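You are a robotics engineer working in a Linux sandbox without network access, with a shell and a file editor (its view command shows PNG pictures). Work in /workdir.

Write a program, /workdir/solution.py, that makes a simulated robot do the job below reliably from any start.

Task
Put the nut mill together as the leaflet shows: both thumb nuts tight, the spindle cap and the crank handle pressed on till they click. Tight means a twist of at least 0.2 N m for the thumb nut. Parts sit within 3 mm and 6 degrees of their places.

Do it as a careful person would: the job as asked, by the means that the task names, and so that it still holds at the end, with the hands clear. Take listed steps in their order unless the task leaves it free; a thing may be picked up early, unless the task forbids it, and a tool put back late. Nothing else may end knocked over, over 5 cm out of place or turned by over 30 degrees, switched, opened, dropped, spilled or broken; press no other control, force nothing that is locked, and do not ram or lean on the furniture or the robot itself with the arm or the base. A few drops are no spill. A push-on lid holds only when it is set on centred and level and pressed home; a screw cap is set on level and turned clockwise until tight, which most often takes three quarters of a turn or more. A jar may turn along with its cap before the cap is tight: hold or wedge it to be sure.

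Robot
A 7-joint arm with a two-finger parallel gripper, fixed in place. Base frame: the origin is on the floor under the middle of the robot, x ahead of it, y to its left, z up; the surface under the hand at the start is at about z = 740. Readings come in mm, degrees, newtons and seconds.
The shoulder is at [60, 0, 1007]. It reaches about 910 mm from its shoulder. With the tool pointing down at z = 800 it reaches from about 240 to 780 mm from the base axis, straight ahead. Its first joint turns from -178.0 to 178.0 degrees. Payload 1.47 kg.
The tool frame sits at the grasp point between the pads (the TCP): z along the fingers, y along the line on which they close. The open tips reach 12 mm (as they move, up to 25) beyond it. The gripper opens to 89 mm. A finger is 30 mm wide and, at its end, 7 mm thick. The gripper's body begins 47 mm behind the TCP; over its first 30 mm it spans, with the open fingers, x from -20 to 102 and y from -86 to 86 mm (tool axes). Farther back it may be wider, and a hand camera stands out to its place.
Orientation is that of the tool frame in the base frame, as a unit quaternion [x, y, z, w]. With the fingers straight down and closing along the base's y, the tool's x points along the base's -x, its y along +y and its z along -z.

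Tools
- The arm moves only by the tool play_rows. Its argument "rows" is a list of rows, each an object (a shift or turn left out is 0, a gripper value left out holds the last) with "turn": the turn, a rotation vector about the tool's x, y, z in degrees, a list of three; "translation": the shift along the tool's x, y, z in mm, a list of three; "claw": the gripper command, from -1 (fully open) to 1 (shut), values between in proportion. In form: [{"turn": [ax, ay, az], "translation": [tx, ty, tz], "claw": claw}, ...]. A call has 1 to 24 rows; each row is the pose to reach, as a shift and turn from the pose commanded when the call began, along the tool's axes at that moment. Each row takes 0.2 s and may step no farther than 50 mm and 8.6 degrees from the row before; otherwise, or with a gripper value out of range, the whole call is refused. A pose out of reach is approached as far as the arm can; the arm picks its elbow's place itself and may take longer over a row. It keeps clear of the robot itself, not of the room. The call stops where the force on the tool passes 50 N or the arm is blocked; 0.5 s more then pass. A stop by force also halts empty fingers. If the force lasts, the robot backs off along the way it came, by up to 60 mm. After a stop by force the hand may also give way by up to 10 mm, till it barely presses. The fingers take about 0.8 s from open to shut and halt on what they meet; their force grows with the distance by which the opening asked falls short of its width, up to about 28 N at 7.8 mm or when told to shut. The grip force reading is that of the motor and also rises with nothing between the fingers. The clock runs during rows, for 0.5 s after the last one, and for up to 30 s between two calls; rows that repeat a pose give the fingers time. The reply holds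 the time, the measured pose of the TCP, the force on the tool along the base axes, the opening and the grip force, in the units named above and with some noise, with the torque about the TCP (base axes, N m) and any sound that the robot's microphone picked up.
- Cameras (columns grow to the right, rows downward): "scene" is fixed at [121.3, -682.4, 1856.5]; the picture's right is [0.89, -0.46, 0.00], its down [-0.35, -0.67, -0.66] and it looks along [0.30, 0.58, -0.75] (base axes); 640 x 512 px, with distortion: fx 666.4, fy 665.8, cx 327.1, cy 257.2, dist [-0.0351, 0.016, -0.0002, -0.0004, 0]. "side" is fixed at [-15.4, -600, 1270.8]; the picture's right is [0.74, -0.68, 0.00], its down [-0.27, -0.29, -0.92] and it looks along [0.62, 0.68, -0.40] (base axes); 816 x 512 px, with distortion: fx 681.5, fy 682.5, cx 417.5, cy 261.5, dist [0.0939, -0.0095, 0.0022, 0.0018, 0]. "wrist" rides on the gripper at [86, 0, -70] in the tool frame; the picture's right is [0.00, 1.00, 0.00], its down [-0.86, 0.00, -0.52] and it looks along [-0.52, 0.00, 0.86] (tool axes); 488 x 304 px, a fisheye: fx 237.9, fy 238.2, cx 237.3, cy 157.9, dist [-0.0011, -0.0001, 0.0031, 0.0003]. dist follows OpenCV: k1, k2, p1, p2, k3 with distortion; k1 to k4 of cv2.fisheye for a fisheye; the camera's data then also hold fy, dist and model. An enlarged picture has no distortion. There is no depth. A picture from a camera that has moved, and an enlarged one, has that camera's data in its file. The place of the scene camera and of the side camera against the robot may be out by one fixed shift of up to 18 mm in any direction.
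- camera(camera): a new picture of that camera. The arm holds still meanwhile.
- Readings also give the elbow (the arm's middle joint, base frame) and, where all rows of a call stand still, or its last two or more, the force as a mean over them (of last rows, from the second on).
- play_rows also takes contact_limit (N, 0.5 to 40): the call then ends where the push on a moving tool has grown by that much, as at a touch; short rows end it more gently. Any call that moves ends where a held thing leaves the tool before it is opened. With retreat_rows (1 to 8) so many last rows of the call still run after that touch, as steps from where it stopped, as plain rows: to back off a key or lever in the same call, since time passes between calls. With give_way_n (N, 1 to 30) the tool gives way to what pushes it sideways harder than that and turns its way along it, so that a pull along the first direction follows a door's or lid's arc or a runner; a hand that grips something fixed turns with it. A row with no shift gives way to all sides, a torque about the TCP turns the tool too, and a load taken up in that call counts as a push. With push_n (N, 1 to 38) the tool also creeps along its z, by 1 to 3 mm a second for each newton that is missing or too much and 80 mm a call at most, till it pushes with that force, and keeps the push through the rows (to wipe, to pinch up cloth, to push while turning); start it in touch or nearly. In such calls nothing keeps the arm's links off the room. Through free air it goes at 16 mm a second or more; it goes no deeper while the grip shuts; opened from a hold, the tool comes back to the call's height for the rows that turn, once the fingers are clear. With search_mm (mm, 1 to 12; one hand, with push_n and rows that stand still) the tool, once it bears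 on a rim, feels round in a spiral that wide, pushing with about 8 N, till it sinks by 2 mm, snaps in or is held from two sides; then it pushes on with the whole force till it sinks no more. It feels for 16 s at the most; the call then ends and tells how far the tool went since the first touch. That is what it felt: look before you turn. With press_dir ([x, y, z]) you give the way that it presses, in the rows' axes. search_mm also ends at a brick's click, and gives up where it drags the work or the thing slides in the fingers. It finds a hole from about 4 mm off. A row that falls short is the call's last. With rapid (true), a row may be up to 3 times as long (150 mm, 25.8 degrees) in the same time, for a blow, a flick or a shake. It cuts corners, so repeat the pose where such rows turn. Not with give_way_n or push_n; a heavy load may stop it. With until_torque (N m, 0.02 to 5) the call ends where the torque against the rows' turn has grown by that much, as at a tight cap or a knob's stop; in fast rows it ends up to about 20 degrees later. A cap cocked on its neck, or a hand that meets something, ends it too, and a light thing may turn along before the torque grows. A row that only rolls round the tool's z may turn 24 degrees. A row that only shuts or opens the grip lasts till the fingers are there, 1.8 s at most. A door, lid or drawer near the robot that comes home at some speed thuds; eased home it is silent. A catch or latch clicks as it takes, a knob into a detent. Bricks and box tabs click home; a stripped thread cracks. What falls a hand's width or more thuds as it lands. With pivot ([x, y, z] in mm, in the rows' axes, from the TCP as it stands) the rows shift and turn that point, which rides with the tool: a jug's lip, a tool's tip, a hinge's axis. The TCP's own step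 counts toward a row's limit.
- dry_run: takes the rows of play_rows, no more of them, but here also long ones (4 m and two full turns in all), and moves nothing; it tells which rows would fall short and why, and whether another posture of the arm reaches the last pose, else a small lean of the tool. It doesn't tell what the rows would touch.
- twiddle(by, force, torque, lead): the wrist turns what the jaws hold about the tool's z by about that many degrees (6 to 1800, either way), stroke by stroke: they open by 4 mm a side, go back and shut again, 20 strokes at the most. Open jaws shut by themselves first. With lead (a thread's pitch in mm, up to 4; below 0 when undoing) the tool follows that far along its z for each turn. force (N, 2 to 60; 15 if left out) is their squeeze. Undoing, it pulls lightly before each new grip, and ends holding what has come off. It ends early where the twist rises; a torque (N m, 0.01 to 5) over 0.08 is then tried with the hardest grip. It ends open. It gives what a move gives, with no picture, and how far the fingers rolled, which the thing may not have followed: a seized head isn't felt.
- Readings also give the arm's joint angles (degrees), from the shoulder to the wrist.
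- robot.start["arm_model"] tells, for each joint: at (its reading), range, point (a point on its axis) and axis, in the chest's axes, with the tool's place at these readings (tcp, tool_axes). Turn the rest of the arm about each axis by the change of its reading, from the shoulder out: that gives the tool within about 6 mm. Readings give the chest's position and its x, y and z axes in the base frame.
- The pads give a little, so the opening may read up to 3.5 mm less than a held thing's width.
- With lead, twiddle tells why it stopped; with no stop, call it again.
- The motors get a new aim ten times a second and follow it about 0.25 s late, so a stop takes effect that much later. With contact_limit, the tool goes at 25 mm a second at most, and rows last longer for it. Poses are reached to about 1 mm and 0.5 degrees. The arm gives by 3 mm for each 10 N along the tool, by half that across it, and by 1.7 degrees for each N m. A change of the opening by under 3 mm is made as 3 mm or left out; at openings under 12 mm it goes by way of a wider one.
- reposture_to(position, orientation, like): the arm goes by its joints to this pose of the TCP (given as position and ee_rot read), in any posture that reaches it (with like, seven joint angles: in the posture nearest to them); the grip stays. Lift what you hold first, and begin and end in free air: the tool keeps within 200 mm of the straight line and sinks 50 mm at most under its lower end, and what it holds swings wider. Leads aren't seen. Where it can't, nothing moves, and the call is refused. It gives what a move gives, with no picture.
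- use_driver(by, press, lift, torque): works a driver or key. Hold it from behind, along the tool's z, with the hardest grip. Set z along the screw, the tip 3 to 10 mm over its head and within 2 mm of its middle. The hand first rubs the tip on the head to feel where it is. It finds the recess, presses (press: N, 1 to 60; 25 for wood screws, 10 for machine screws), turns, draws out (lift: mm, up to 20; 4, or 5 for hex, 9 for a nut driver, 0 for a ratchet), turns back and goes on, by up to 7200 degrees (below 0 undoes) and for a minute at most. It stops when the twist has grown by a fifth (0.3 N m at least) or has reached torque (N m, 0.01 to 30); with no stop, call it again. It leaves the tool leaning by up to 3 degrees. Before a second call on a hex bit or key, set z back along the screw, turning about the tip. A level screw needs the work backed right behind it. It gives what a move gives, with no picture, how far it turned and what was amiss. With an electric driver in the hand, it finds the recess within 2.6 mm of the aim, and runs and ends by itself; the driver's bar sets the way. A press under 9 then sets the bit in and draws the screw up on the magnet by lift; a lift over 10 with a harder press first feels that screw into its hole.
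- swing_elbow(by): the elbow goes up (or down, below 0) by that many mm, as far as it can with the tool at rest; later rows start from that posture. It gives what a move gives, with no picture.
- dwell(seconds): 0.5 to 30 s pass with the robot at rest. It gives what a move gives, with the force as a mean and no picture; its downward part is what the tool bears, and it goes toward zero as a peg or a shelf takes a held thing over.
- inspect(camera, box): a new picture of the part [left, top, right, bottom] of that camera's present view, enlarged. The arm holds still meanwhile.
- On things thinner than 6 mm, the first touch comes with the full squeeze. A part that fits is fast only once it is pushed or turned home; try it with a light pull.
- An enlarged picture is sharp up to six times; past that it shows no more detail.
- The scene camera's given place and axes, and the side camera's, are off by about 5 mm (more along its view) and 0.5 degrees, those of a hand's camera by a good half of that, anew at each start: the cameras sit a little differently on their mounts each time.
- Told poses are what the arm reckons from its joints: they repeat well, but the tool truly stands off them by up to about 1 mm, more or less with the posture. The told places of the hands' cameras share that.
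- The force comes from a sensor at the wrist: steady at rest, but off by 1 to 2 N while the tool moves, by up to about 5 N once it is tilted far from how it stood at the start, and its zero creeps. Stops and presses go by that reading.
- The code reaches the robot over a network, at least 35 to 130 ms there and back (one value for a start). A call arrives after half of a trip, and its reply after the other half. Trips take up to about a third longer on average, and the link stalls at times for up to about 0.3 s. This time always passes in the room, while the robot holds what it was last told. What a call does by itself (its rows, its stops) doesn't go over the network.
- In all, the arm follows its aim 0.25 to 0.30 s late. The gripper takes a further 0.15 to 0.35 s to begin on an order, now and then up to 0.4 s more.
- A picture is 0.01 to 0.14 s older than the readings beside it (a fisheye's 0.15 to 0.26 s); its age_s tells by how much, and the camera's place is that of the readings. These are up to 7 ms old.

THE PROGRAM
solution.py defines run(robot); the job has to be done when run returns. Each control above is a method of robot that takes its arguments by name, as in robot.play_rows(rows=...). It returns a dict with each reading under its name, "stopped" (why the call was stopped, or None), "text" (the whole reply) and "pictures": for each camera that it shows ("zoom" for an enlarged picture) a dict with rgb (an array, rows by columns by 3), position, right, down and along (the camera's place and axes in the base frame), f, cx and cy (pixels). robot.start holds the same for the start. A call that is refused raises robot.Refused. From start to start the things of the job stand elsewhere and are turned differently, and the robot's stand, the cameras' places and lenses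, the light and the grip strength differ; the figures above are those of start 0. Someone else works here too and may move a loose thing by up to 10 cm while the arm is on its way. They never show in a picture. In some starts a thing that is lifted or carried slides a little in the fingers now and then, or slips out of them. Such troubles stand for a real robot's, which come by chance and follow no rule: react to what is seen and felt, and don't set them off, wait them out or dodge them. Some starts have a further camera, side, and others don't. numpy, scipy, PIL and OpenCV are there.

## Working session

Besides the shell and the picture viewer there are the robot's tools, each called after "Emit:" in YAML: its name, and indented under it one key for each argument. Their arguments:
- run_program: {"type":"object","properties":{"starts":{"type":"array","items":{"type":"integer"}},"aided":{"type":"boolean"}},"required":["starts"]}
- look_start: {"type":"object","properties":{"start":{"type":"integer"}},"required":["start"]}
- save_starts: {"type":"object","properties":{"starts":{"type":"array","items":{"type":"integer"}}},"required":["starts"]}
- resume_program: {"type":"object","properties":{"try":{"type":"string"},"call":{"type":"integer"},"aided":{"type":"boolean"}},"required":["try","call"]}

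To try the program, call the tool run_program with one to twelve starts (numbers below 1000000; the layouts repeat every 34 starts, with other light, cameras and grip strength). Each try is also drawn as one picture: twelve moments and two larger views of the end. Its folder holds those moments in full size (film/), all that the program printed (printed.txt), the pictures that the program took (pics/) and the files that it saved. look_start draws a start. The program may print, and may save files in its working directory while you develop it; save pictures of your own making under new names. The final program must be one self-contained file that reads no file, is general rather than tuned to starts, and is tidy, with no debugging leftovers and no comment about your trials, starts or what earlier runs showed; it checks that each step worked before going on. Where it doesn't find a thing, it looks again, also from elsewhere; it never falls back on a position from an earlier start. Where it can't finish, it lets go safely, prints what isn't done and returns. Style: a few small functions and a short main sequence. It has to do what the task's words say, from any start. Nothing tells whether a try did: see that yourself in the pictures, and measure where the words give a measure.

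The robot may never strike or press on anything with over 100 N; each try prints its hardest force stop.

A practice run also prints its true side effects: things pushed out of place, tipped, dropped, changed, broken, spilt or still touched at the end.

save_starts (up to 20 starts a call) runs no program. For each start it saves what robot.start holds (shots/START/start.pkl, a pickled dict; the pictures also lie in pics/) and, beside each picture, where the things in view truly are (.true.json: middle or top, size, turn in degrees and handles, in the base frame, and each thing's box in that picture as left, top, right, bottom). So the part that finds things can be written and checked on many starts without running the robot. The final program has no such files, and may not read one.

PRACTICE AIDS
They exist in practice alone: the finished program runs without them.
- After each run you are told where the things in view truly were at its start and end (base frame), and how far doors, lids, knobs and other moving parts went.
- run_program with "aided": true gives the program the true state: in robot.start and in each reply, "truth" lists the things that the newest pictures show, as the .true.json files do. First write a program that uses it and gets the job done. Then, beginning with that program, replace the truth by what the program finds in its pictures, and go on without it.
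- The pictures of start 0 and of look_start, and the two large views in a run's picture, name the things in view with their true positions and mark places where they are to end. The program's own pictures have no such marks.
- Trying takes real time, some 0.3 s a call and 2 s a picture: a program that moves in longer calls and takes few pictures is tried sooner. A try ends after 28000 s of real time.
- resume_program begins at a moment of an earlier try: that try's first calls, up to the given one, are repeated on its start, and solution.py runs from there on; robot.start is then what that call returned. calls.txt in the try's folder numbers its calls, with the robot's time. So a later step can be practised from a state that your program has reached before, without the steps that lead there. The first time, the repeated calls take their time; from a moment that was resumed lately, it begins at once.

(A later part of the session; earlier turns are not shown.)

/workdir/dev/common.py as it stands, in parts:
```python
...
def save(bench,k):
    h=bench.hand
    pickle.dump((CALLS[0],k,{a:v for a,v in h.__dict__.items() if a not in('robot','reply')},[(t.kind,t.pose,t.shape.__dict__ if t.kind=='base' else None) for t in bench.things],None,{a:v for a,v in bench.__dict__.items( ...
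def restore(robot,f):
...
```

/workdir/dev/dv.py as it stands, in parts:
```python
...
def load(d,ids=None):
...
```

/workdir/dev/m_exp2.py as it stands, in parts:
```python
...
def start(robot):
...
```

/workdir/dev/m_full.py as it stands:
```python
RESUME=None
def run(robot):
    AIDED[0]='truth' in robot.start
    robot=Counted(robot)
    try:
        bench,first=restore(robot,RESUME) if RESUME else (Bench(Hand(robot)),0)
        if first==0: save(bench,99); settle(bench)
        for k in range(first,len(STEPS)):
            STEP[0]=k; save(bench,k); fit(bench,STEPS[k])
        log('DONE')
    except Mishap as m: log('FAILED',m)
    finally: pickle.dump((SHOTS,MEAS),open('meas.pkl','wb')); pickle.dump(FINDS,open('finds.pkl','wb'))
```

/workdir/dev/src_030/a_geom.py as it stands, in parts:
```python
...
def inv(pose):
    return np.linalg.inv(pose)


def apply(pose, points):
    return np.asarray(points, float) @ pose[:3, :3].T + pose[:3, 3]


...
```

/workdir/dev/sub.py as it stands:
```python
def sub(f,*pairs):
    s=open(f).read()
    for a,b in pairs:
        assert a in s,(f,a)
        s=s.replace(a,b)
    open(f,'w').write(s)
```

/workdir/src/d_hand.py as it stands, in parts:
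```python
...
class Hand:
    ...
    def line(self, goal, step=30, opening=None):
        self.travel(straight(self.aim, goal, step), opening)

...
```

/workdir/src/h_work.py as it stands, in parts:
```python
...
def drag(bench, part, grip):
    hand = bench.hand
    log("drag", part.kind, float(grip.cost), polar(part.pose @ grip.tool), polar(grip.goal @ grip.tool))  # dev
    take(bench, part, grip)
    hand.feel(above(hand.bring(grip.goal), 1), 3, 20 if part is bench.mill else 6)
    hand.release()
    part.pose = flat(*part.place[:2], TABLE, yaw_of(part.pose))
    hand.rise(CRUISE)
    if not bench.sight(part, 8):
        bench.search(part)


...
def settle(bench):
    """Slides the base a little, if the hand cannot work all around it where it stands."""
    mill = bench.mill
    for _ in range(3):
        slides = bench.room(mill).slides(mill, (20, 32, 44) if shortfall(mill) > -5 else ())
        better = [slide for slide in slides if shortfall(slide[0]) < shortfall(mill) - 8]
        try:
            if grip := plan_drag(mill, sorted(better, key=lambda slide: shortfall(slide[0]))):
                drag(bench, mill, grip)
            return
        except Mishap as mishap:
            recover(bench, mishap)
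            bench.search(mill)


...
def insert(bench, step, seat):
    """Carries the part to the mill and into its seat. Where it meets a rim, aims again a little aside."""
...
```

```bash
cd /workdir && sed -i "s/if a not in('robot','reply')}/if a not in('robot','reply','grip')}/" dev/common.py; tail -22 runs/032_start56/log.txt; echo; tail -16 runs/032_start31/log.txt; echo; tail -12 runs/032_start28/log.txt; tail -8 runs/032_start26/log.txt
```

```text
[60] find nut | 0.81 0.01 [369. 109.] up | 0.14 0.29 [552. 594.] up | 0.09 0.36 [496. 426.] up | 0.09 0.34 [554. 535.] up
[60] find collar | 0.80 0.00 [593.  71.] up | 0.29 0.14 [564. 691.] up | 0.22 0.30 [689.  52.] up | 0.19 0.41 [ 577. -213.] up
[60] find burr ring | 0.61 0.00 [520. 148.] up | 0.45 0.08 [480. 696.] up | 0.36 0.01 [561. 596.] up | 0.35 0.02 [500. 593.] up
[60] find spindle | 0.65 0.00 [679. 114.] up | 0.13 0.18 [495. 484.] up | 0.13 0.15 [556. 541.] up | 0.11 0.18 [497. 431.] up
[60] find sleeve | 0.78 0.01 [726.  35.] up | 0.74 0.00 [725. -37.] up | 0.14 0.14 [786. 674.] up | 0.10 0.16 [784. 694.] up
[60] find sleeve | 0.74 0.00 [725. -37.] up | 0.14 0.14 [786. 674.] up | 0.10 0.16 [784. 694.] up | 0.01 0.14 [643. 671.] up
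[60] find auger | 0.65 0.00 [ 307. -190.] up | 0.25 0.34 [565. 683.] up | 0.20 0.00 [485. 694.] up | 0.17 0.08 [784. 689.] up
[60] find crank | 0.63 0.00 [678.  20.] up | 0.32 0.00 [674.  14.] up | 0.03 0.23 [533. 679.] up
[60] find handle | 0.69 0.00 [458. 153.] up | 0.47 0.00 [495. 586.] up | 0.43 0.00 [555. 589.] up | 0.42 0.00 [498. 532.] up
[60] find cap | 0.68 0.00 [ 577. -213.] up | 0.30 0.16 [560. 590.] up | 0.28 0.16 [556. 532.] up | 0.26 0.22 [493. 589.] up
[60] mount [ 88.01  -2.58 -67.94] [-24.53 -24.07  87.64]
[60] === step 99 t 69.50
[60] drag base 7.53 [  0.05 325.69 805.35  87.45   0.  ] [  0.04 369.69 805.35  87.45   0.  ]
[62]    see base 0.64 0.85 d [ 0.96 -0.1  -0.  ] turn [ 0. -0.  0.] err [0.7 0.5 0. ] t0
[62]    see base 0.64 0.85 d [ 0.95 -0.1  -0.  ] turn [ 0. -0.  0.] err [0.7 0.5 0. ] t0
[64]    see base 0.65 0.83 d [-0.02 -0.    0.  ] turn [ 0.   -0.   -0.04] err [0.7 0.5 0. ] t0
[68]       feel False left [ 0.08 -0.07 -0.15] f [ 0.09 -0.29  0.11] 23.10
[69]    see base 0.67 0.85 d [-0.41 -0.63  0.  ] turn [-0.   0.   0.2] err [0.  0.1 0. ] t0
[70]    grasped 11.90 [-0.44 -0.26  0.49]
[72]       feel True left [-44.3    0.68  -1.1 ] f [-0.38 -0.14  0.43] 11.90
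[75]    see base 0.66 0.83 d [ 0.16  0.12 -0.  ] turn [ 0.   -0.   -0.19] err [ 0.8  0.1 -0. ] t0
[75]    see base 0.66 0.85 d [ 0.14  0.1  -0.  ] turn [ 0.   -0.   -0.15] err [ 0.8  0.1 -0. ] t0

[60] find auger | 0.56 0.00 [ 553. -114.] up | 0.23 0.00 [947. 420.] up | 0.19 0.00 [917. 312.] up | 0.18 0.03 [956. 397.] up
[60] find crank | 0.57 0.00 [482.  98.] up
[60] find handle | 0.73 0.00 [618. -65.] up | 0.34 0.00 [938. 298.] up | 0.33 0.00 [936. 379.] up | 0.31 0.00 [897. 340.] up
[60] find cap | 0.73 0.00 [384. 102.] up | 0.31 0.19 [940. 300.] up | 0.28 0.21 [937. 378.] up | 0.28 0.23 [973. 416.] up
[60] mount [ 83.67  -0.37 -70.28] [-24.47 -24.57  87.32]
[60] === step 99 t 74.20
[60] drag base 8.63 [  4.26 739.57 805.35  40.79  -0.  ] [  4.53 695.7  805.35  40.52  -0.  ]
[62]    see base 0.68 0.80 d [-0.46 -0.53  0.  ] turn [ 0.   -0.    0.06] err [ 0.  -0.3  0. ] t0
[62]    see base 0.68 0.81 d [-0.47 -0.54  0.  ] turn [ 0.   -0.    0.06] err [ 0.  -0.3  0. ] t0
[64]    see base 0.62 0.75 d [ 0.04  0.02 -0.  ] turn [ 0.   -0.    0.02] err [ 0.1 -0.3  0. ] t0
[68]       feel False left [0.48 0.09 0.15] f [0.51 0.1  0.36] 23.10
[69]    see base 0.64 0.72 d [ 0.06 -0.42 -0.  ] turn [ 0.   -0.    0.28] err [-0.2  0.1  0. ] t0
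[70]    grasped 12.10 [0.26 0.2  0.45]
[72]       feel False left [ 4.01 -1.97  0.2 ] f [12.18 -0.8   0.14] 12.10
[75]    see base 0.61 0.77 d [ 0.23 -0.49 -0.  ] turn [-0.  -0.  -0.4] err [ 0.  -0.1 -0. ] t0
[75]    see base 0.61 0.78 d [ 0.23 -0.44 -0.  ] turn [-0.  -0.  -0.4] err [ 0.1 -0.2 -0. ] t0

[75]    see base 0.71 0.93 d [ 0.16 -0.12 -0.  ] turn [-0.   -0.    0.03] err [ 0.3 -0.1  0. ] t0
[76]    see cup 0.73 0.84 d [ 0.04 -0.36 -0.  ] turn [ 0.23 -0.03  0.06] err [-2.2 -0.2  0.1] t0
[76]    see cup 0.73 0.84 d [ 0.05 -0.33  0.08] turn [ 0.22 -0.02  0.08] err [-2.2 -0.2  0. ] t0
[79]       feel False left [0.17 0.06 0.07] f [-0.08  0.34 -0.87] 4.80
[81]       feel False left [ 0.07  0.26 -0.13] f [ 0.33  0.38 -0.96] 4.80
[83]       feel False left [0.07 0.46 0.97] f [-0.68  0.38  2.25] 4.80
[83]    lowered to -0.40
[86]       feel False left [ 0.15 -0.24 -0.29] f [ 0.11  0.46 -0.14] 20.00
[87]    cup home 4.80 [-1.47  0.47  0.26]
[90]    see cup 0.79 0.83 d [ 0.49 -2.01 -0.75] turn [-0.01 -0.06 -0.18] err [-1.7 -0.3  0.7] t0
[90]    see cup 0.53 0.66 d [-0.07 -0.13 -5.7 ] turn [ 0.08  0.07 -0.06] err [ 0.2 -1.   5.7] t0
[91] SEAT cup 0.79 [-0.49 -2.01  0.75] -0.20 TRUE [-0.8 -0.1 12. ] tilt 0 yaw 0.0
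[91]       feel False left [-0.3   0.02 -0.06] f [0.41 0.3  0.11] 20.00
[92]    see cup 0.69 0.73 d [ 0.86 -0.25 -0.  ] turn [-0.    0.   -0.22] err [4.3 1.8 1.5] t0
[93]    grasped 4.80 [0.4  0.17 0.1 ]
[96]       feel False left [ 0.3   0.13 -0.09] f [0.41 0.25 0.11] 20.00
[97]    cup home 5.20 [ 0.84 -2.01 -0.05]
[100]    see cup 0.76 0.64 d [ 0.99  1.55 -0.44] turn [ 0.03  0.02 -0.07] err [-0.   2.   0.4] t0
[100]    see cup 0.55 0.58 d [ 0.02  0.01 -3.96] turn [0.02 0.01 1.36] err [-1.1  3.5  4. ] t0
[101] SEAT cup 0.76 [ 0.99 -1.55  0.43] -0.10 TRUE [ 0.4 -0.  12. ] tilt 0 yaw 0.0
```

```bash
cd /workdir && sed -n 68,74p runs/032_start56/calls.txt | cut -c1-400; sed -n 68,74p runs/032_start31/calls.txt | cut -c1-400; ls runs/032_start56 | head -30; grep -n "MISHAP" -B8 -A12 runs/032_start26/log.txt | cut -c1-200
```

```text
68 116.0 s play_rows
69 116.0 s inspect
70 117.8 s play_rows
71 119.2 s play_rows
72 120.2 s play_rows
73 121.4 s play_rows
74 124.7 s play_rows
68 122.4 s play_rows
69 122.6 s inspect
70 124.5 s play_rows
71 128.2 s play_rows
72 129.3 s play_rows
73 131.2 s play_rows
74 134.5 s play_rows
calls.txt
film
film.png
finds.pkl
log.txt
meas.pkl
o062_base.png
o064_base.png
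o069_base.png
o075_base.png
pics
printed.txt
solution.py
state00.pkl
state99.pkl
33-[73]    see base 0.72 0.89 d [-1.24  0.05  0.  ] turn [-0.    0.   -0.01] err [-1.4  3.7  0. ] t0
34-[73]    see base 0.72 0.90 d [-1.24  0.05  0.  ] turn [-0.  0. -0.] err [-1.4  3.7  0. ] t0
35-[75]    see base 0.66 0.88 d [0.7  0.26 0.01] turn [0.   0.   0.08] err [-0.7  3.5  0. ] t0
36-[75]    see base 0.66 0.88 d [0.71 0.27 0.01] turn [0.   0.   0.07] err [-0.7  3.5  0. ] t0
37-[76]    see cup 0.73 0.75 d [-0.21  0.13  3.13] turn [-0.03  0.16  0.1 ] err [-1.1  1.5 -0.1] t1
38-[76]    see cup 0.72 0.77 d [-0.16  0.07  3.24] turn [-0.    0.12  0.08] err [-1.1  1.6 -0.2] t1
39-[79]       feel False left [ 0.15  0.27 -0.09] f [ 0.43  0.13 -0.51] 4.80
40-[80]       > ['stopped in row 4: the held thing left the tool; the commanded pose is now the measured one'] [ 0.6  0.2 -0.2] 0.00
41:[80] MISHAP the part has slipped out of the fingers False hand at [ -0.74 -49.93 112.5 ]
42-[83]    see cup 0.73 0.67 d [ 1.99  1.37 -1.5 ] turn [-0.06 -0.01  0.24] err [1.  6.3 1.5] t0
43-[83]    see cup 0.61 0.71 d [ 0.12 -0.01 -6.14] turn [0.02 0.12 0.69] err [-1.   7.6  6.1] t0
44-[84] SEAT cup 0.73 [ 1.99 -1.35  1.52] 0.20 TRUE [ 0.2 -4.  12. ] tilt 0 yaw 0.0
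45-[84] plan cup 2.81 [ -5.17 661.72 815.06   8.63   0.01] [ -5.51 660.14 813.49   8.74  -0.  ]
46-[86]    see cup 0.81 0.51 d [ 0.73  3.54 -0.  ] turn [ 0.   -0.    1.71] err [1.9 2.8 1.5] t0
47-[86]    see cup 0.87 0.66 d [-0.03  4.4  -0.01] turn [ 0.   -0.    0.03] err [1.2 1.9 1.5] t0
48-[88]    see cup 0.80 0.76 d [ 2.24  0.48 -0.01] turn [ 0.  -0.   0.2] err [3.5 1.5 1.5] t0
49-[91]       feel False left [-0.3   0.02 -0.06] f [0.41 0.3  0.11] 20.00
50-[92]    see cup 0.69 0.73 d [ 0.86 -0.25 -0.  ] turn [-0.    0.   -0.22] err [4.3 1.8 1.5] t0
51-[93]    grasped 4.80 [0.4  0.17 0.1 ]
52-[96]       feel False left [ 0.3   0.13 -0.09] f [0.41 0.25 0.11] 20.00
53-[97]    cup home 5.20 [ 0.84 -2.01 -0.05]
```

```bash
cd /workdir && head -32 runs/032_start26/log.txt | cut -c1-170; cat > solution.py <<'EOF'
import numpy as np
from scipy.spatial.transform import Rotation
def run(robot):
    r=robot.start
    R=Rotation.from_quat(r['ee_rot'])
    for k in range(12):
        d=R.inv().apply([2,0,0.1]).tolist()
        r=robot.play_rows(rows=[{'translation':d}]*3)
        print(r['position'],r['contact_force'],r['torque'],r['gripper_width'],r['stopped'])
EOF
```

```text
[49] find base | 0.46 0.00 [654. -20.] up | 0.30 0.00 [656. -12.] up | 0.27 0.00 [644. -21.] up | 0.21 0.04 [666. -20.] up
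[59] base ways [0.61 0.46]
[59] leaflet 0.72 [866.97  62.99 740.  ] -90.00
[59] find cup | 0.71 0.00 [566. 202.] up | 0.41 0.00 [566. 175.] up | 0.36 0.00 [568. 213.] up | 0.29 0.00 [556. 185.] up
[59] knob [0.31 0.  ]
[59] find deck | 0.74 0.01 [734. 199.] up | 0.43 0.00 [724. 200.] up | 0.37 0.00 [733. 190.] up | 0.06 0.17 [577. 595.] up
[59] find hopper | 0.77 0.00 [ 823. -234.] up | 0.30 0.01 [ 816. -238.] up | 0.24 0.00 [ 830. -228.] up | -0.14 0.38 [906. 602.] up
[59] find bridge | 0.75 0.00 [769. -81.] up | 0.43 0.00 [ 778. -130.] up | 0.42 0.00 [762. -31.] up | 0.22 0.15 [628. 545.] up
[59] find red ring | 0.84 0.00 [ 566. -131.] up | 0.08 0.40 [593. 496.] up | 0.08 0.61 [576. 678.] up | 0.03 0.68 [576. 612.] up
[59] find nut | 0.81 0.03 [674.  94.] up | 0.80 0.00 [525. -75.] up | 0.12 0.30 [653. 384.] up | 0.11 0.54 [577. 675.] up
[59] find nut | 0.80 0.00 [525. -75.] up | 0.12 0.30 [653. 384.] up | 0.11 0.54 [577. 675.] up | 0.09 0.34 [591. 492.] up
[59] find collar | 0.79 0.00 [ 485. -275.] up | 0.29 0.34 [578. 676.] up | 0.22 0.33 [ 634. -156.] up | 0.20 0.35 [749. 676.] up
[59] find burr ring | 0.64 0.00 [504.  84.] up | 0.49 0.00 [575. 665.] up | 0.35 0.00 [739. 670.] up | 0.28 0.00 [590. 323.] up
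[59] find spindle | 0.64 0.00 [760.  85.] up | 0.39 0.00 [575. 676.] up | 0.34 0.00 [576. 610.] up | 0.27 0.00 [746. 678.] up
[59] find sleeve | 0.80 0.00 [ 699. -114.] up | 0.80 0.00 [837.  47.] up | 0.13 0.14 [564. 687.] up | 0.12 0.13 [564. 577.] up
[59] find sleeve | 0.80 0.00 [837.  47.] up | 0.13 0.14 [564. 687.] up | 0.12 0.13 [564. 577.] up | 0.10 0.17 [564. 632.] up
[59] find auger | 0.63 0.00 [520.  -7.] up | 0.35 0.00 [578. 604.] up | 0.30 0.01 [577. 666.] up | 0.29 0.14 [833. 613.] up
[59] find crank | 0.58 0.00 [ 641. -188.] up | 0.34 0.04 [562. 639.] up | 0.26 0.10 [562. 642.] up | 0.09 0.07 [755. 642.] up
[59] find handle | 0.68 0.00 [609. 101.] up | 0.42 0.00 [591. 491.] up | 0.38 0.00 [593. 436.] up | 0.37 0.00 [594. 327.] up
[59] find cap | 0.64 0.00 [ 667. -284.] up | 0.50 0.14 [575. 675.] up | 0.35 0.17 [578. 608.] up | 0.34 0.17 [748. 675.] up
[59] mount [ 86.96  -2.26 -70.78] [-24.11 -24.8   87.45]
[59] === step 99 t 69.00
[59] === step 0 t 69.00
[59] plan cup 2.83 [ 22.7  618.89 801.49 150.64   0.  ] [ -5.48 660.57 813.49   8.64   0.  ]
[61]    see cup 0.75 0.47 d [-1.83 -3.27 -0.01] turn [-0.   -0.   -0.12] err [-0.4  0.6 -0. ] t0
[61]    see cup 0.77 0.48 d [-2.02 -3.54 -0.01] turn [-0.   -0.   -0.41] err [-0.2  0.3 -0. ] t0
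[63]    see cup 0.78 0.77 d [-0.03  0.98  0.  ] turn [0.   0.   0.12] err [-0.2  1.6 -0. ] t0
[66]       feel False left [-0.02  0.45  0.21] f [0.34 0.16 0.  ] 20.00
[67]    see cup 0.77 0.77 d [ 0.25 -0.03 -0.  ] turn [ 0.    0.   -0.12] err [-0.5  1.6  0. ] t0
[68]    grasped 4.80 [0.33 0.15 0.01]
[72]    see cup 0.72 0.78 d [-0.15 -1.41  0.98] turn [ 0.24  0.25 -0.  ] err [-0.7  1.4 -0.8] t0
[72]    see cup 0.66 0.74 d [-0.22 -1.03  2.05] turn [-0.07 -0.04  0.31] err [-0.8  1.  -1.9] t0
```

Emit:
resume_program:
  try: "runs/032_start56"
  call: 70
  aided: true

```text
start 56: the program ran to its end; ended at 132 s after 12 calls; force stops 0; side effects: mill base is still touched; picture: runs/033_start56/film.png
truly, at the start (base frame, mm): nut mill base middle [273.0, 3.0, 825.0], turned -93.0 degrees; meal cup middle [428.0, 253.0, 764.0], turned 3.0 degrees; mill deck middle [637.0, 288.0, 750.0], turned -81.0 degrees; burr ring middle [519.0, 148.0, 754.0], turned 79.0 degrees; burr spindle middle [678.0, 114.0, 813.0], turned -118.0 degrees; feed auger middle [306.0, -190.0, 756.0], turned 105.0 degrees; copper hopper middle [680.0, -164.0, 766.0], turned -95.0 degrees; spacer sleeve middle [725.0, 35.0, 777.0], turned -90.0 degrees; spacer sleeve middle [725.0, -37.0, 777.0], turned -91.0 degrees; mill bridge middle [570.0, -33.0, 744.0], turned -124.0 degrees; blue thrust collar middle [593.0, 71.0, 746.0], turned 141.0 degrees; red setting ring middle [441.0, -115.0, 745.0], turned -73.0 degrees; mill crank middle [677.0, 20.0, 756.0], turned -109.0 degrees; thumb nut middle [369.0, 110.0, 747.0], turned 45.0 degrees; thumb nut middle [534.0, 256.0, 747.0], turned -127.0 degrees; spindle cap middle [576.0, -213.0, 749.0], turned -68.0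 degrees
truly, at the end (base frame, mm): nut mill base middle [288.0, 4.0, 825.0], turned -92.0 degrees; meal cup middle [428.0, 253.0, 764.0], turned 3.0 degrees; mill deck middle [637.0, 288.0, 750.0], turned -81.0 degrees; burr ring middle [519.0, 148.0, 754.0], turned 79.0 degrees; burr spindle middle [678.0, 114.0, 813.0], turned -118.0 degrees; feed auger middle [306.0, -190.0, 756.0], turned 105.0 degrees; copper hopper middle [680.0, -164.0, 766.0], turned -95.0 degrees; spacer sleeve middle [725.0, 35.0, 777.0], turned -90.0 degrees; spacer sleeve middle [725.0, -37.0, 777.0], turned -91.0 degrees; mill bridge middle [570.0, -33.0, 744.0], turned -124.0 degrees; blue thrust collar middle [593.0, 71.0, 746.0], turned 141.0 degrees; red setting ring middle [441.0, -115.0, 745.0], turned -73.0 degrees; mill crank middle [677.0, 20.0, 756.0], turned -109.0 degrees; thumb nut middle [369.0, 110.0, 747.0], turned 45.0 degrees; thumb nut middle [534.0, 256.0, 747.0], turned -127.0 degrees; spindle cap middle [576.0, -213.0, 749.0], turned -68.0 degrees
[325.4, 1.2, 805.1] [-6.0, -1.9, 3.1] [0.08, 0.01, -0.1] 11.9 None
[325.5, 1.2, 805.1] [-9.3, -1.5, 5.0] [0.09, 0.04, -0.12] 11.9 None
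[325.5, 1.2, 805.1] [-14.2, -1.4, 5.2] [0.2, 0.12, -0.06] 11.9 None
[325.6, 1.2, 805.1] [-17.4, -1.0, 7.3] [0.18, 0.12, -0.06] 11.9 None
[329.9, 1.4, 805.1] [-13.0, -1.1, 4.1] [0.16, 0.15, 0.11] 11.9 None
[330.0, 1.4, 805.1] [-17.4, -1.4, 7.0] [0.13, 0.09, 0.09] 11.9 None
[333.9, 1.9, 804.6] [-12.7, -0.5, 4.5] [0.04, 0.13, 0.04] 11.9 None
[333.9, 1.9, 804.6] [-17.5, -1.2, 7.4] [0.08, 0.08, 0.04] 11.9 None
[334.1, 1.9, 804.6] [-20.9, -0.9, 8.8] [0.11, 0.04, 0.01] 11.9 None
[340.3, 2.1, 804.6] [-10.8, 0.0, 0.9] [0.11, 0.07, 0.01] 11.9 None
[340.3, 2.1, 804.6] [-14.1, 1.0, 2.9] [0.1, 0.05, -0.02] 11.9 None
[340.5, 2.0, 804.6] [-19.5, -0.6, 5.9] [0.03, 0.01, -0.02] 11.9 None
```

```bash
cd /workdir && grep -h "mount\|base ways\|find base" runs/030_start26/log.txt | head -4 | cut -c1-170; grep -m6 "see base" runs/030_start26/log.txt; for d in runs/030_start*; do echo $d $(grep -h "\] mount" $d/log.txt); done; cat dev/t_cal.py; python3 -c "
import pickle,numpy as np
from scipy.spatial.transform import Rotation
s=pickle.load(open('/workdir/shots/26/start.pkl','rb')); p=s['pictures']['wrist']; R=Rotation.from_quat(s['ee_rot']); print(R.inv().apply(np.array(p['position'])-s['position']))"
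```

```text
[49] find base | 0.51 0.00 [655. -20.] up | 0.30 0.00 [654. -10.] up | 0.29 0.00 [644. -21.] up | 0.24 0.04 [655. -30.] up
[59] base ways [0.61 0.45]
[59] mount [ 87.47  -1.91 -70.92] [-24.14 -24.73  87.52]
[73]    see base 0.70 0.91 d [-0.98  0.28  0.  ] turn [-0.    0.   -0.07] 
[73]    see base 0.70 0.91 d [-0.96  0.28  0.  ] turn [-0.    0.   -0.07] 
[75]    see base 0.68 0.92 d [ 0.34 -0.58  0.  ] turn [0.   0.   0.02] 
[75]    see base 0.68 0.91 d [ 0.31 -0.66  0.  ] turn [-0.    0.   -0.06] 
[93]    see base 0.74 0.82 d [0.11 0.2  0.  ] turn [ 0.    0.   -0.15] 
[93]    see base 0.74 0.82 d [0.11 0.2  0.  ] turn [ 0.    0.   -0.15] 
runs/030_start24 [60] mount [ 91.84 -0.14 -75.41] [-24.06 -24.23 87.58]
runs/030_start25 [60] mount [ 87.99 -1.12 -73.94] [-24.23 -24.39 87.91]
runs/030_start26 [59] mount [ 87.47 -1.91 -70.92] [-24.14 -24.73 87.52]
runs/030_start27 [60] mount [ 96.27 -3.15 -71.37] [-24.39 -24.62 87.49]
runs/030_start28 [60] mount [ 84.89 -3.12 -67.41] [-24.18 -24.35 87.63]
runs/030_start29 [60] mount [ 84.97 -4.62 -67.05] [-24.38 -24.44 87.41]
runs/030_start30 [60] mount [ 83.82 -1.11 -66.77] [-24.43 -24.3 87.88]
runs/030_start31
runs/030_start32 [60] mount [ 87.2 1.74 -69.88] [-23.96 -24.28 87.1 ]
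runs/030_start33 [60] mount [ 82.18 -3.17 -68.55] [-24.2 -24.26 87.55]
runs/030_start52 [60] mount [ 81.97 3.5 -68.53] [-24.48 -24.28 87.69]
runs/030_start56 [60] mount [ 87.06 -3.47 -68.1 ] [-24.48 -24.05 87.64]
exec(open('dev/dv.py').read())
import time
for n in map(int,sys.argv[1:]):
    told,mount,V=load2(f'runs/009_start{n}'); T=truth(n); t0=time.time()
    tb=[t for t in T if t.kind=='base'][0]; b=Thing('base',tb.pose@flat(7,-6,0,2))
    q=calibrate(b,V[32:],V[:32]); m1=mount.copy()
    print(n,'q %.2f'%q,mount[:3,3],turn_of(inv(told)@mount),'base-truth',(b.pose-tb.pose)[:2,3],'%.1fs'%(time.time()-t0))
    P=[t for t in T if t.kind!='base']; p0=np.array([t.place for t in P])
    for t in P: snap(t,showing(t,V[:32]),shift_grid(4,1,(-1,0,1) if t.kind in SYMMETRY else (0,)),P+[b])
    q=refine([b]+P,V,[b]+P,calibrate=True,reaches=(1.5,1,.7,.5)); e=np.array([t.place for t in P])-p0
    print('    q %.2f'%q,mount[:3,3],turn_of(inv(told)@mount),'err',e.mean(0)[:2],e.std(0)[:2],'shift at TCP+25',apply(mount@inv(m1),(0,0,25))-(0,0,25),'%.1fs'%(time.time()-t0))
[ 85.45650009   0.96256344 -69.97478163]
```

```bash
cd /workdir && ls runs/032_start26/o0*; python3 - <<'EOF'
import sys; sys.path.insert(0,'dev')
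from PIL import Image
a=[Image.open(f'runs/032_start26/{n}.png') for n in ('o073_base','o075_base')]+[Image.open('runs/030_start26/o075_base.png')]
W=sum(i.width for i in a); H=max(i.height for i in a)
m=Image.new('RGB',(W,H)); x=0
for i in a: m.paste(i,(x,0)); x+=i.width
m.save('/tmp/a.png'); print(m.size)
EOF
grep -h "see base" runs/032_start28/log.txt runs/032_start26/log.txt | cut -c1-120
```

```text
runs/032_start26/o061_cup.png
runs/032_start26/o063_cup.png
runs/032_start26/o067_cup.png
runs/032_start26/o072_cup.png
runs/032_start26/o073_base.png
runs/032_start26/o075_base.png
runs/032_start26/o076_cup.png
runs/032_start26/o083_cup.png
runs/032_start26/o086_cup.png
runs/032_start26/o088_cup.png
runs/032_start26/o092_cup.png
(1464, 488)
[73]    see base 0.70 0.91 d [-0.93  0.12  0.01] turn [-0.   -0.   -0.03] err [ 0.4 -0.3  0. ] t0
[73]    see base 0.70 0.91 d [-0.93  0.12  0.01] turn [-0.   -0.   -0.03] err [ 0.4 -0.3  0. ] t0
[75]    see base 0.71 0.93 d [ 0.17 -0.14 -0.  ] turn [-0. -0.  0.] err [ 0.2 -0.1  0. ] t0
[75]    see base 0.71 0.93 d [ 0.16 -0.12 -0.  ] turn [-0.   -0.    0.03] err [ 0.3 -0.1  0. ] t0
[73]    see base 0.72 0.89 d [-1.24  0.05  0.  ] turn [-0.    0.   -0.01] err [-1.4  3.7  0. ] t0
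[73]    see base 0.72 0.90 d [-1.24  0.05  0.  ] turn [-0.  0. -0.] err [-1.4  3.7  0. ] t0
[75]    see base 0.66 0.88 d [0.7  0.26 0.01] turn [0.   0.   0.08] err [-0.7  3.5  0. ] t0
[75]    see base 0.66 0.88 d [0.71 0.27 0.01] turn [0.   0.   0.07] err [-0.7  3.5  0. ] t0
```

View /tmp/a.png

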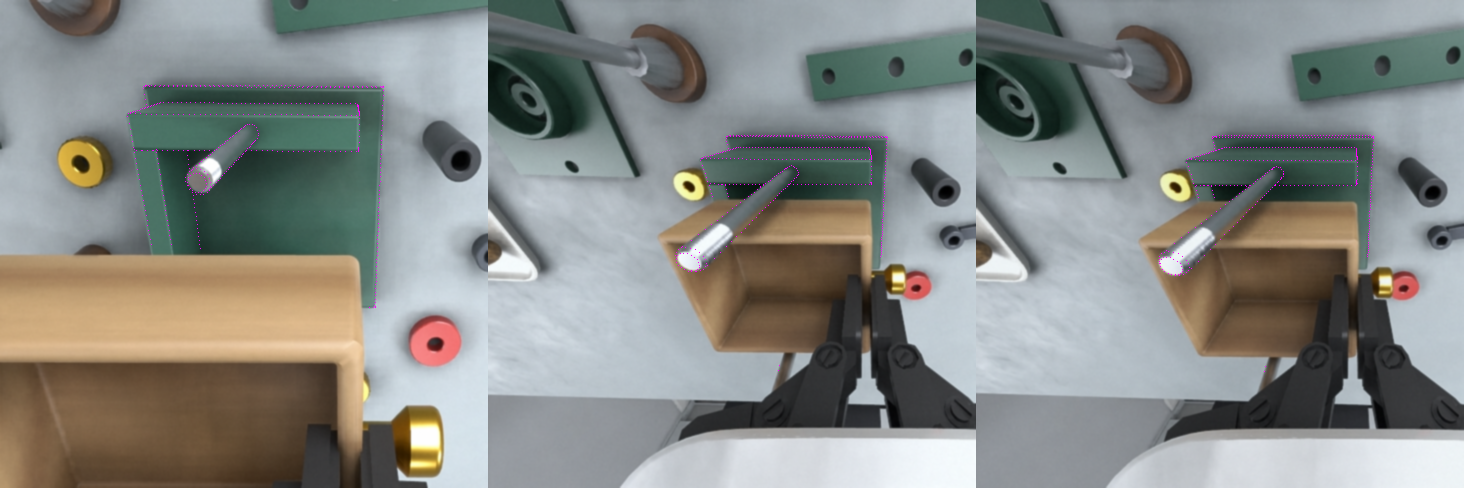

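```bash
cd /workdir && cat > dev/t_edit.py <<'EOF'
from sub import sub
sub('src/h_work.py',
('''3, 20 if part is bench.mill else 6)
''','''3, 35 if part is bench.mill else 6)
    hand.line(hand.pose)
'''),
('(20, 32, 44) if','(24, 36, 48) if'))
EOF
python3 dev/t_edit.py; bash dev/build.sh dev/common.py dev/m_full.py && bash dev/lint.sh
```

```text
undefined: set()
```

Emit:
run_program:
  starts: [56,26,31,65]
  aided: true

```text
start 56: the program ran to its end; ended at 1282 s after 578 calls; force stops 0; side effects: none; picture: runs/034_start56/film.png
truly, at the start (base frame, mm): nut mill base middle [273.0, 3.0, 825.0], turned -93.0 degrees; meal cup middle [428.0, 253.0, 764.0], turned 3.0 degrees; mill deck middle [637.0, 288.0, 750.0], turned -81.0 degrees; burr ring middle [519.0, 148.0, 754.0], turned 79.0 degrees; burr spindle middle [678.0, 114.0, 813.0], turned -118.0 degrees; feed auger middle [306.0, -190.0, 756.0], turned 105.0 degrees; copper hopper middle [680.0, -164.0, 766.0], turned -95.0 degrees; spacer sleeve middle [725.0, 35.0, 777.0], turned -90.0 degrees; spacer sleeve middle [725.0, -37.0, 777.0], turned -91.0 degrees; mill bridge middle [570.0, -33.0, 744.0], turned -124.0 degrees; blue thrust collar middle [593.0, 71.0, 746.0], turned 141.0 degrees; red setting ring middle [441.0, -115.0, 745.0], turned -73.0 degrees; mill crank middle [677.0, 20.0, 756.0], turned -109.0 degrees; thumb nut middle [369.0, 110.0, 747.0], turned 45.0 degrees; thumb nut middle [534.0, 256.0, 747.0], turned -127.0 degrees; spindle cap middle [576.0, -213.0, 749.0], turned -68.0 degrees
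truly, at the end (base frame, mm): nut mill base middle [314.0, 4.0, 825.0], turned -93.0 degrees; meal cup middle [303.0, 5.0, 776.0], turned -93.0 degrees; mill deck middle [314.0, 4.0, 816.0], turned -92.0 degrees; burr ring middle [314.0, 4.0, 826.0], turned 103.0 degrees; burr spindle middle [315.0, 4.0, 874.0], turned -128.0 degrees; feed auger middle [315.0, 4.0, 857.0], turned 143.0 degrees; copper hopper middle [315.0, 4.0, 853.0], turned -35.0 degrees; spacer sleeve middle [317.0, 54.0, 849.0], turned -92.0 degrees; spacer sleeve middle [312.0, -46.0, 849.0], turned -94.0 degrees; mill bridge middle [314.0, 4.0, 890.0], turned -93.0 degrees; blue thrust collar middle [315.0, 4.0, 900.0], turned -131.0 degrees; red setting ring middle [315.0, 3.0, 912.0], turned 1.0 degrees; mill crank middle [314.0, -30.0, 932.0], turned -92.0 degrees; thumb nut middle [312.0, -46.0, 901.0], turned -156.0 degrees; thumb nut middle [317.0, 54.0, 901.0], turned -84.0 degrees; spindle cap middle [315.0, 4.0, 943.0], turned -48.0 degrees
DONE

start 26: the program ran to its end; ended at 1243 s after 584 calls; force stops 0; side effects: none; picture: runs/034_start26/film.png
truly, at the start (base frame, mm): nut mill base middle [655.0, -18.0, 825.0], turned 3.0 degrees; meal cup middle [569.0, 202.0, 764.0], turned 173.0 degrees; mill deck middle [735.0, 197.0, 750.0], turned 2.0 degrees; burr ring middle [505.0, 84.0, 754.0], turned -78.0 degrees; burr spindle middle [761.0, 82.0, 813.0], turned -93.0 degrees; feed auger middle [520.0, -7.0, 756.0], turned -54.0 degrees; copper hopper middle [824.0, -237.0, 766.0], turned -166.0 degrees; spacer sleeve middle [838.0, 44.0, 777.0], turned -92.0 degrees; spacer sleeve middle [699.0, -116.0, 777.0], turned -119.0 degrees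; mill bridge middle [770.0, -83.0, 744.0], turned -81.0 degrees; blue thrust collar middle [484.0, -276.0, 746.0], turned 132.0 degrees; red setting ring middle [567.0, -132.0, 745.0], turned 81.0 degrees; mill crank middle [642.0, -190.0, 756.0], turned -75.0 degrees; thumb nut middle [526.0, -75.0, 747.0], turned 1.0 degrees; thumb nut middle [675.0, 92.0, 747.0], turned 12.0 degrees; spindle cap middle [667.0, -286.0, 749.0], turned 120.0 degrees
truly, at the end (base frame, mm): nut mill base middle [655.0, -18.0, 825.0], turned 3.0 degrees; meal cup middle [656.0, -29.0, 776.0], turned 3.0 degrees; mill deck middle [655.0, -18.0, 816.0], turned 3.0 degrees; burr ring middle [654.0, -18.0, 826.0], turned -90.0 degrees; burr spindle middle [654.0, -18.0, 874.0], turned -88.0 degrees; feed auger middle [654.0, -18.0, 857.0], turned -96.0 degrees; copper hopper middle [655.0, -19.0, 853.0], turned -147.0 degrees; spacer sleeve middle [705.0, -15.0, 849.0], turned -163.0 degrees; spacer sleeve middle [605.0, -21.0, 849.0], turned -116.0 degrees; mill bridge middle [655.0, -18.0, 890.0], turned 3.0 degrees; blue thrust collar middle [655.0, -18.0, 900.0], turned 166.0 degrees; red setting ring middle [655.0, -18.0, 912.0], turned 70.0 degrees; mill crank middle [688.0, -17.0, 932.0], turned 2.0 degrees; thumb nut middle [605.0, -20.0, 901.0], turned 7.0 degrees; thumb nut middle [705.0, -16.0, 901.0], turned -89.0 degrees; spindle cap middle [655.0, -18.0, 943.0], turned 141.0 degrees
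the crank has moved; looking again
DONE

start 31: the program ran to its end; ended at 1737 s after 864 calls; force stops 0; side effects: none; picture: runs/034_start31/film.png
truly, at the start (base frame, mm): nut mill base middle [700.0, 92.0, 825.0], turned -135.0 degrees; meal cup middle [812.0, 211.0, 764.0], turned 141.0 degrees; mill deck middle [918.0, 135.0, 750.0], turned -137.0 degrees; burr ring middle [644.0, 236.0, 754.0], turned 129.0 degrees; burr spindle middle [881.0, 13.0, 813.0], turned -143.0 degrees; feed auger middle [553.0, -115.0, 756.0], turned 60.0 degrees; copper hopper middle [697.0, -205.0, 766.0], turned -153.0 degrees; spacer sleeve middle [777.0, 41.0, 777.0], turned -139.0 degrees; spacer sleeve middle [750.0, -148.0, 777.0], turned -132.0 degrees; mill bridge middle [738.0, -47.0, 744.0], turned -138.0 degrees; blue thrust collar middle [509.0, -148.0, 746.0], turned 160.0 degrees; red setting ring middle [499.0, -33.0, 745.0], turned -176.0 degrees; mill crank middle [481.0, 99.0, 756.0], turned -49.0 degrees; thumb nut middle [677.0, -31.0, 747.0], turned -168.0 degrees; thumb nut middle [552.0, 54.0, 747.0], turned -46.0 degrees; spindle cap middle [384.0, 103.0, 749.0], turned 82.0 degrees
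truly, at the end (base frame, mm): nut mill base middle [658.0, 91.0, 825.0], turned -136.0 degrees; meal cup middle [650.0, 99.0, 776.0], turned -136.0 degrees; mill deck middle [659.0, 91.0, 816.0], turned -135.0 degrees; burr ring middle [659.0, 91.0, 826.0], turned 68.0 degrees; burr spindle middle [659.0, 91.0, 874.0], turned -136.0 degrees; feed auger middle [659.0, 91.0, 857.0], turned 37.0 degrees; copper hopper middle [659.0, 91.0, 853.0], turned 176.0 degrees; spacer sleeve middle [622.0, 57.0, 849.0], turned -98.0 degrees; spacer sleeve middle [694.0, 126.0, 849.0], turned -157.0 degrees; mill bridge middle [658.0, 91.0, 890.0], turned -136.0 degrees; blue thrust collar middle [659.0, 92.0, 900.0], turned -140.0 degrees; red setting ring middle [658.0, 91.0, 912.0], turned -163.0 degrees; mill crank middle [634.0, 68.0, 932.0], turned -136.0 degrees; thumb nut middle [694.0, 126.0, 901.0], turned -93.0 degrees; thumb nut middle [622.0, 56.0, 901.0], turned 125.0 degrees; spindle cap middle [659.0, 91.0, 943.0], turned 74.0 degrees
the arm does not get there; looking again
the arm does not get there; looking again
the arm does not get there; looking again
the arm does not get there; looking again
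the arm does not get there; looking again
the arm does not get there; looking again
the arm does not get there; looking again
the arm does not get there; looking again
the arm does not get there; looking again
DONE

start 65: the program ran to its end; ended at 780 s after 483 calls; force stops 0; side effects: none; picture: runs/034_start65/film.png
truly, at the start (base frame, mm): nut mill base middle [700.0, 92.0, 825.0], turned -135.0 degrees; meal cup middle [812.0, 211.0, 764.0], turned 141.0 degrees; mill deck middle [918.0, 135.0, 750.0], turned -137.0 degrees; burr ring middle [644.0, 236.0, 754.0], turned 129.0 degrees; burr spindle middle [881.0, 13.0, 813.0], turned -143.0 degrees; feed auger middle [553.0, -115.0, 756.0], turned 60.0 degrees; copper hopper middle [697.0, -205.0, 766.0], turned -153.0 degrees; spacer sleeve middle [777.0, 41.0, 777.0], turned -139.0 degrees; spacer sleeve middle [750.0, -148.0, 777.0], turned -132.0 degrees; mill bridge middle [738.0, -47.0, 744.0], turned -138.0 degrees; blue thrust collar middle [509.0, -148.0, 746.0], turned 160.0 degrees; red setting ring middle [499.0, -33.0, 745.0], turned -176.0 degrees; mill crank middle [481.0, 99.0, 756.0], turned -49.0 degrees; thumb nut middle [677.0, -31.0, 747.0], turned -168.0 degrees; thumb nut middle [552.0, 54.0, 747.0], turned -46.0 degrees; spindle cap middle [384.0, 103.0, 749.0], turned 82.0 degrees
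truly, at the end (base frame, mm): nut mill base middle [660.0, 104.0, 825.0], turned -144.0 degrees; meal cup middle [653.0, 113.0, 776.0], turned -144.0 degrees; mill deck middle [809.0, 191.0, 750.0], turned -131.0 degrees; burr ring middle [644.0, 236.0, 754.0], turned 129.0 degrees; burr spindle middle [881.0, 13.0, 813.0], turned -143.0 degrees; feed auger middle [553.0, -115.0, 756.0], turned 60.0 degrees; copper hopper middle [697.0, -205.0, 766.0], turned -153.0 degrees; spacer sleeve middle [777.0, 41.0, 777.0], turned -139.0 degrees; spacer sleeve middle [750.0, -148.0, 777.0], turned -132.0 degrees; mill bridge middle [738.0, -47.0, 744.0], turned -138.0 degrees; blue thrust collar middle [509.0, -148.0, 746.0], turned 160.0 degrees; red setting ring middle [499.0, -33.0, 745.0], turned -176.0 degrees; mill crank middle [481.0, 99.0, 756.0], turned -49.0 degrees; thumb nut middle [677.0, -31.0, 747.0], turned -168.0 degrees; thumb nut middle [552.0, 54.0, 747.0], turned -46.0 degrees; spindle cap middle [384.0, 103.0, 749.0], turned 82.0 degrees
the cup has moved; looking again
the arm does not get there; looking again
the arm does not get there; looking again
the arm does not get there; looking again
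the arm does not get there; looking again
the arm does not get there; looking again
the arm does not get there; looking again
the arm does not get there; looking again
the arm does not get there; looking again
the arm does not get there; looking again
the arm does not get there; looking again
the arm does not get there; looking again
the arm does not get there; looking again
FAILED the deck could not be fitted
```

```bash
cd /workdir; grep -v "find \|see \|there?" runs/034_start31/log.txt | cut -c1-260 | sed -n 1,90p
```

```text
[60] base ways [0.62 0.43]
[60] leaflet 0.41 [911.97 -25.22 740.  ] -136.50
[60] knob [ 0.33 -0.06]
[60] mount [ 83.24   0.24 -70.44] [-24.42 -24.63  87.44]
[60] === step 99 t 74.10
[60] drag base 8.63 [  4.24 738.99 805.35  40.79  -0.  ] [  4.53 691.13 805.35  40.5   -0.  ]
[68]       feel False left [0.35 0.21 0.15] f [0.46 0.35 0.42] 23.10
[70]    grasped 12.10 [0.26 0.46 0.47]
[72]       feel False left [ 3.87 -1.83 -0.  ] f [11.2  -0.45 -0.07] 12.10
[76] === step 0 t 135.20
[76] regrip cup 8.65 [ 12.19 796.41 798.02 -50.57  15.  ] [-18.48 617.66 798.02 -11.52  15.  ]
[83]       feel False left [ 0.33 -0.22 -0.32] f [0.46 0.28 0.43] 19.60
[85]    grasped 4.80 [0.42 0.31 0.47]
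[92]       feel False left [-0.34 -0.01  0.01] f [ 0.61  0.23 -0.39] 4.80
[94]       feel False left [ 0.66 -0.11  1.21] f [0.56 0.03 2.42] 4.80
[96] plan cup 2.96 [-10.76 641.27 801.49 -19.24   0.  ] [ 11.42 635.38 813.49  32.64  -0.  ]
[103]       feel False left [ 0.14 -0.31  0.21] f [0.68 0.23 0.15] 20.00
[105]    grasped 5.30 [0.75 0.19 0.18]
[115]       feel False left [ 0.09 -0.08 -0.23] f [ 0.78  0.12 -0.28] 4.80
[117]       feel False left [0.19 0.02 0.17] f [ 0.9   0.09 -0.37] 4.80
[119]       feel True left [0.29 0.22 5.17] f [0.94 0.2  0.64] 4.80
[121]       feel True left [0.19 0.32 5.17] f [0.86 0.26 0.8 ] 4.80
[121]    lowered to 3.73
[123]       feel False left [ 0.2  -0.1  -0.07] f [ 0.8   0.22 -0.54] 4.80
[129]       feel False left [ 0.14 -0.82  0.24] f [ 0.78  0.2  -0.22] 4.80
[131]       feel False left [ 0.34 -0.62  0.34] f [ 0.89  0.28 -0.21] 4.80
[133]       feel False left [ 0.34 -0.42  0.84] f [0.91 0.69 2.37] 4.80
[133]    lowered to -0.63
[136]       feel False left [ 0.04 -0.11 -0.29] f [0.87 0.3  0.3 ] 20.00
[137]    cup home 4.80 [-0.46  1.22  0.62]
[141] SEAT cup 0.86 [-2.05 -0.99  0.02] 0.00 TRUE [-0.5  0.4 12. ] tilt 0 yaw 0.0
[142] === step 1 t 246.80
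[142] rake deck 3.07 [  8.96 860.92 776.68 -38.96  38.  ] [ 12.08 807.69 776.68 -42.08  38.  ]
[149]       feel False left [-0.31  1.21  0.42] f [0.84 0.33 0.71] 0.00
[151]       wipe [852.3 136.4 774. ] [-3.85 -0.34 11.26]
[152]       wipe [795.5 171.2 774.1] [ 3.73  0.35 13.31]
[153] MISHAP the arm does not get there False hand at [-155.04   36.29  271.  ]
[168] rake deck 15.05 [ 11.91 820.74 775.71   3.09  15.  ] [ 15.39 770.07 775.71  -0.39  15.  ]
[175]       feel False left [ 0.3  -0.   -0.41] f [1.19 0.28 0.46] 0.00
[177]       wipe [805.5 169.7 772.9] [-3.5  -1.01 11.74]
[178]       wipe [748.6 205.3 773. ] [ 2.58  0.02 14.88]
[179] MISHAP the arm does not get there False hand at [-144.86  -21.6   270.9 ]
[194] rake deck 1.40 [ 18.12 852.69 776.87  -3.12  30.  ] [ 16.16 859.37 776.87  -1.16  30.  ]
[201]       feel False left [-0.33  0.09 -0.77] f [1.04 0.27 0.61] 0.00
[203]       wipe [812.1 266.3 774.3] [-3.25 -1.55 11.24]
[204]       wipe [826.8 244.6 774.2] [-2.71  1.9  14.46]
[205] MISHAP the arm does not get there False hand at [-224.71    7.22  269.6 ]
[220] rake deck 9.38 [ 16.23 859.1  776.87  -1.23  30.  ] [ 18.19 852.45 776.87  -3.19  30.  ]
[227]       feel False left [-0.29  0.05  0.13] f [0.99 0.28 0.56] 0.00
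[229]       wipe [827.5 240.7 774.1] [-2.95 -0.84 11.08]
[230]       wipe [817.5 261.3 774. ] [ 3.94 -5.14 14.07]
[231] MISHAP the arm does not get there False hand at [-236.4   -18.24  268.4 ]
[246] rake deck 3.53 [ 15.85 776.69 774.52  14.15   8.  ] [ 13.73 784.56 774.52  16.27   8.  ]
[253]       feel False left [ 0.57 -0.13 -0.22] f [0.79 0.21 0.34] 0.00
[255]       wipe [749.2 212.1 771.9] [-3.44 -0.45 12.02]
[256]       wipe [765.  189.2 771.9] [-2.27  2.81 13.93]
[257] MISHAP the arm does not get there False hand at [-116.31  -11.92  271.5 ]
[272] rake deck 1.70 [ 16.96 855.28 776.68 -31.96  38.  ] [ 18.46 835.09 776.68 -33.46  38.  ]
[279]       feel False left [0.38 0.03 1.12] f [0.66 0.41 0.51] 0.00
[281]       wipe [820.6 251.  774.1] [-3.15 -1.27 11.33]
[282]       wipe [798.6 264.7 773.9] [ 4.23 -1.69 13.72]
[283] MISHAP the arm does not get there False hand at [-222.75  -29.86  270.2 ]
[298] rake deck 9.72 [ 18.29 837.85 776.68  -3.29  38.  ] [ 16.29 844.46 776.68  -1.29  38.  ]
[305]       feel False left [ 0.74 -0.62 -0.18] f [1.15 0.47 0.69] 0.00
[307]       wipe [797.3 262.5 773.9] [-3.39 -1.28 11.62]
[308]       wipe [813.8 239.5 774.1] [-2.05  1.04 14.12]
[309] MISHAP the arm does not get there False hand at [-216.37    1.63  270.1 ]
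[324] rake deck 3.26 [  8.22 821.21 775.71  21.78  15.  ] [ 10.19 810.56 775.71  19.81  15.  ]
[331]       feel False left [-0.69 -0.22 -0.21] f [0.95 0.32 0.44] 0.00
[333]       wipe [814.9 117.1 773. ] [-3.47 -0.13 11.79]
[334]       wipe [804.7 139.2 773.1] [ 4.65 -3.05 13.72]
[335] MISHAP the arm does not get there False hand at [-121.93   50.33  269.8 ]
[350] rake deck 1.71 [ 18.37 845.26 776.68 -33.37  38.  ] [ 19.03 816.84 776.68 -34.03  38.  ]
[357]       feel False left [-0.23 -0.07  0.02] f [0.88 0.68 0.9 ] 0.00
[359]       wipe [804.4 267.1 774. ] [-3.   -1.23 11.01]
[360]       wipe [777.7 268.3 774. ] [ 6.01  0.86 13.62]
[361] MISHAP the arm does not get there False hand at [-209.42  -45.45  270.  ]
[376] plan deck 9.84 [ 14.68 801.44 772.51   2.32   8.  ] [  7.82 663.76 838.51   5.78   8.  ]
[387]       feel False left [ 0.15  0.4  -0.11] f [0.6  0.45 0.86] 65.60
[389]    grasped 53.70 [0.6  0.48 0.98]
[396]    foreseen [-1.7  -1.84  0.  ] 0.99
[399]       feel False left [ 0.99 -0.1  -0.5 ] f [ 0.21  0.31 -3.31] 53.70
[401]       feel False left [ 0.99  0.   -0.4 ] f [ 0.51  0.74 -3.42] 53.70
[403]       feel False left [0.89 0.3  0.7 ] f [-0.57  0.54 -0.27] 53.70
[403]    lowered to -0.80
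[407] SEAT deck 0.38 [-0.63 -0.69 -0.97] -0.50 TRUE [-1.4  1.4 66. ] tilt 0 yaw 1.0
[411] SEAT deck 0.74 [-0.6  -0.57  1.2 ] -0.80 TRUE [-1.4  1.4 66. ] tilt 0 yaw 1.0
[412] === step 2 t 689.80
[412] plan burr ring 6.32 [ 19.99 685.24 781.06  55.01  -0.  ] [  7.65 663.47 853.06   7.33  -0.  ]
[420]       feel False left [0.03 0.26 0.34] f [0.54 0.57 0.42] 56.10
```

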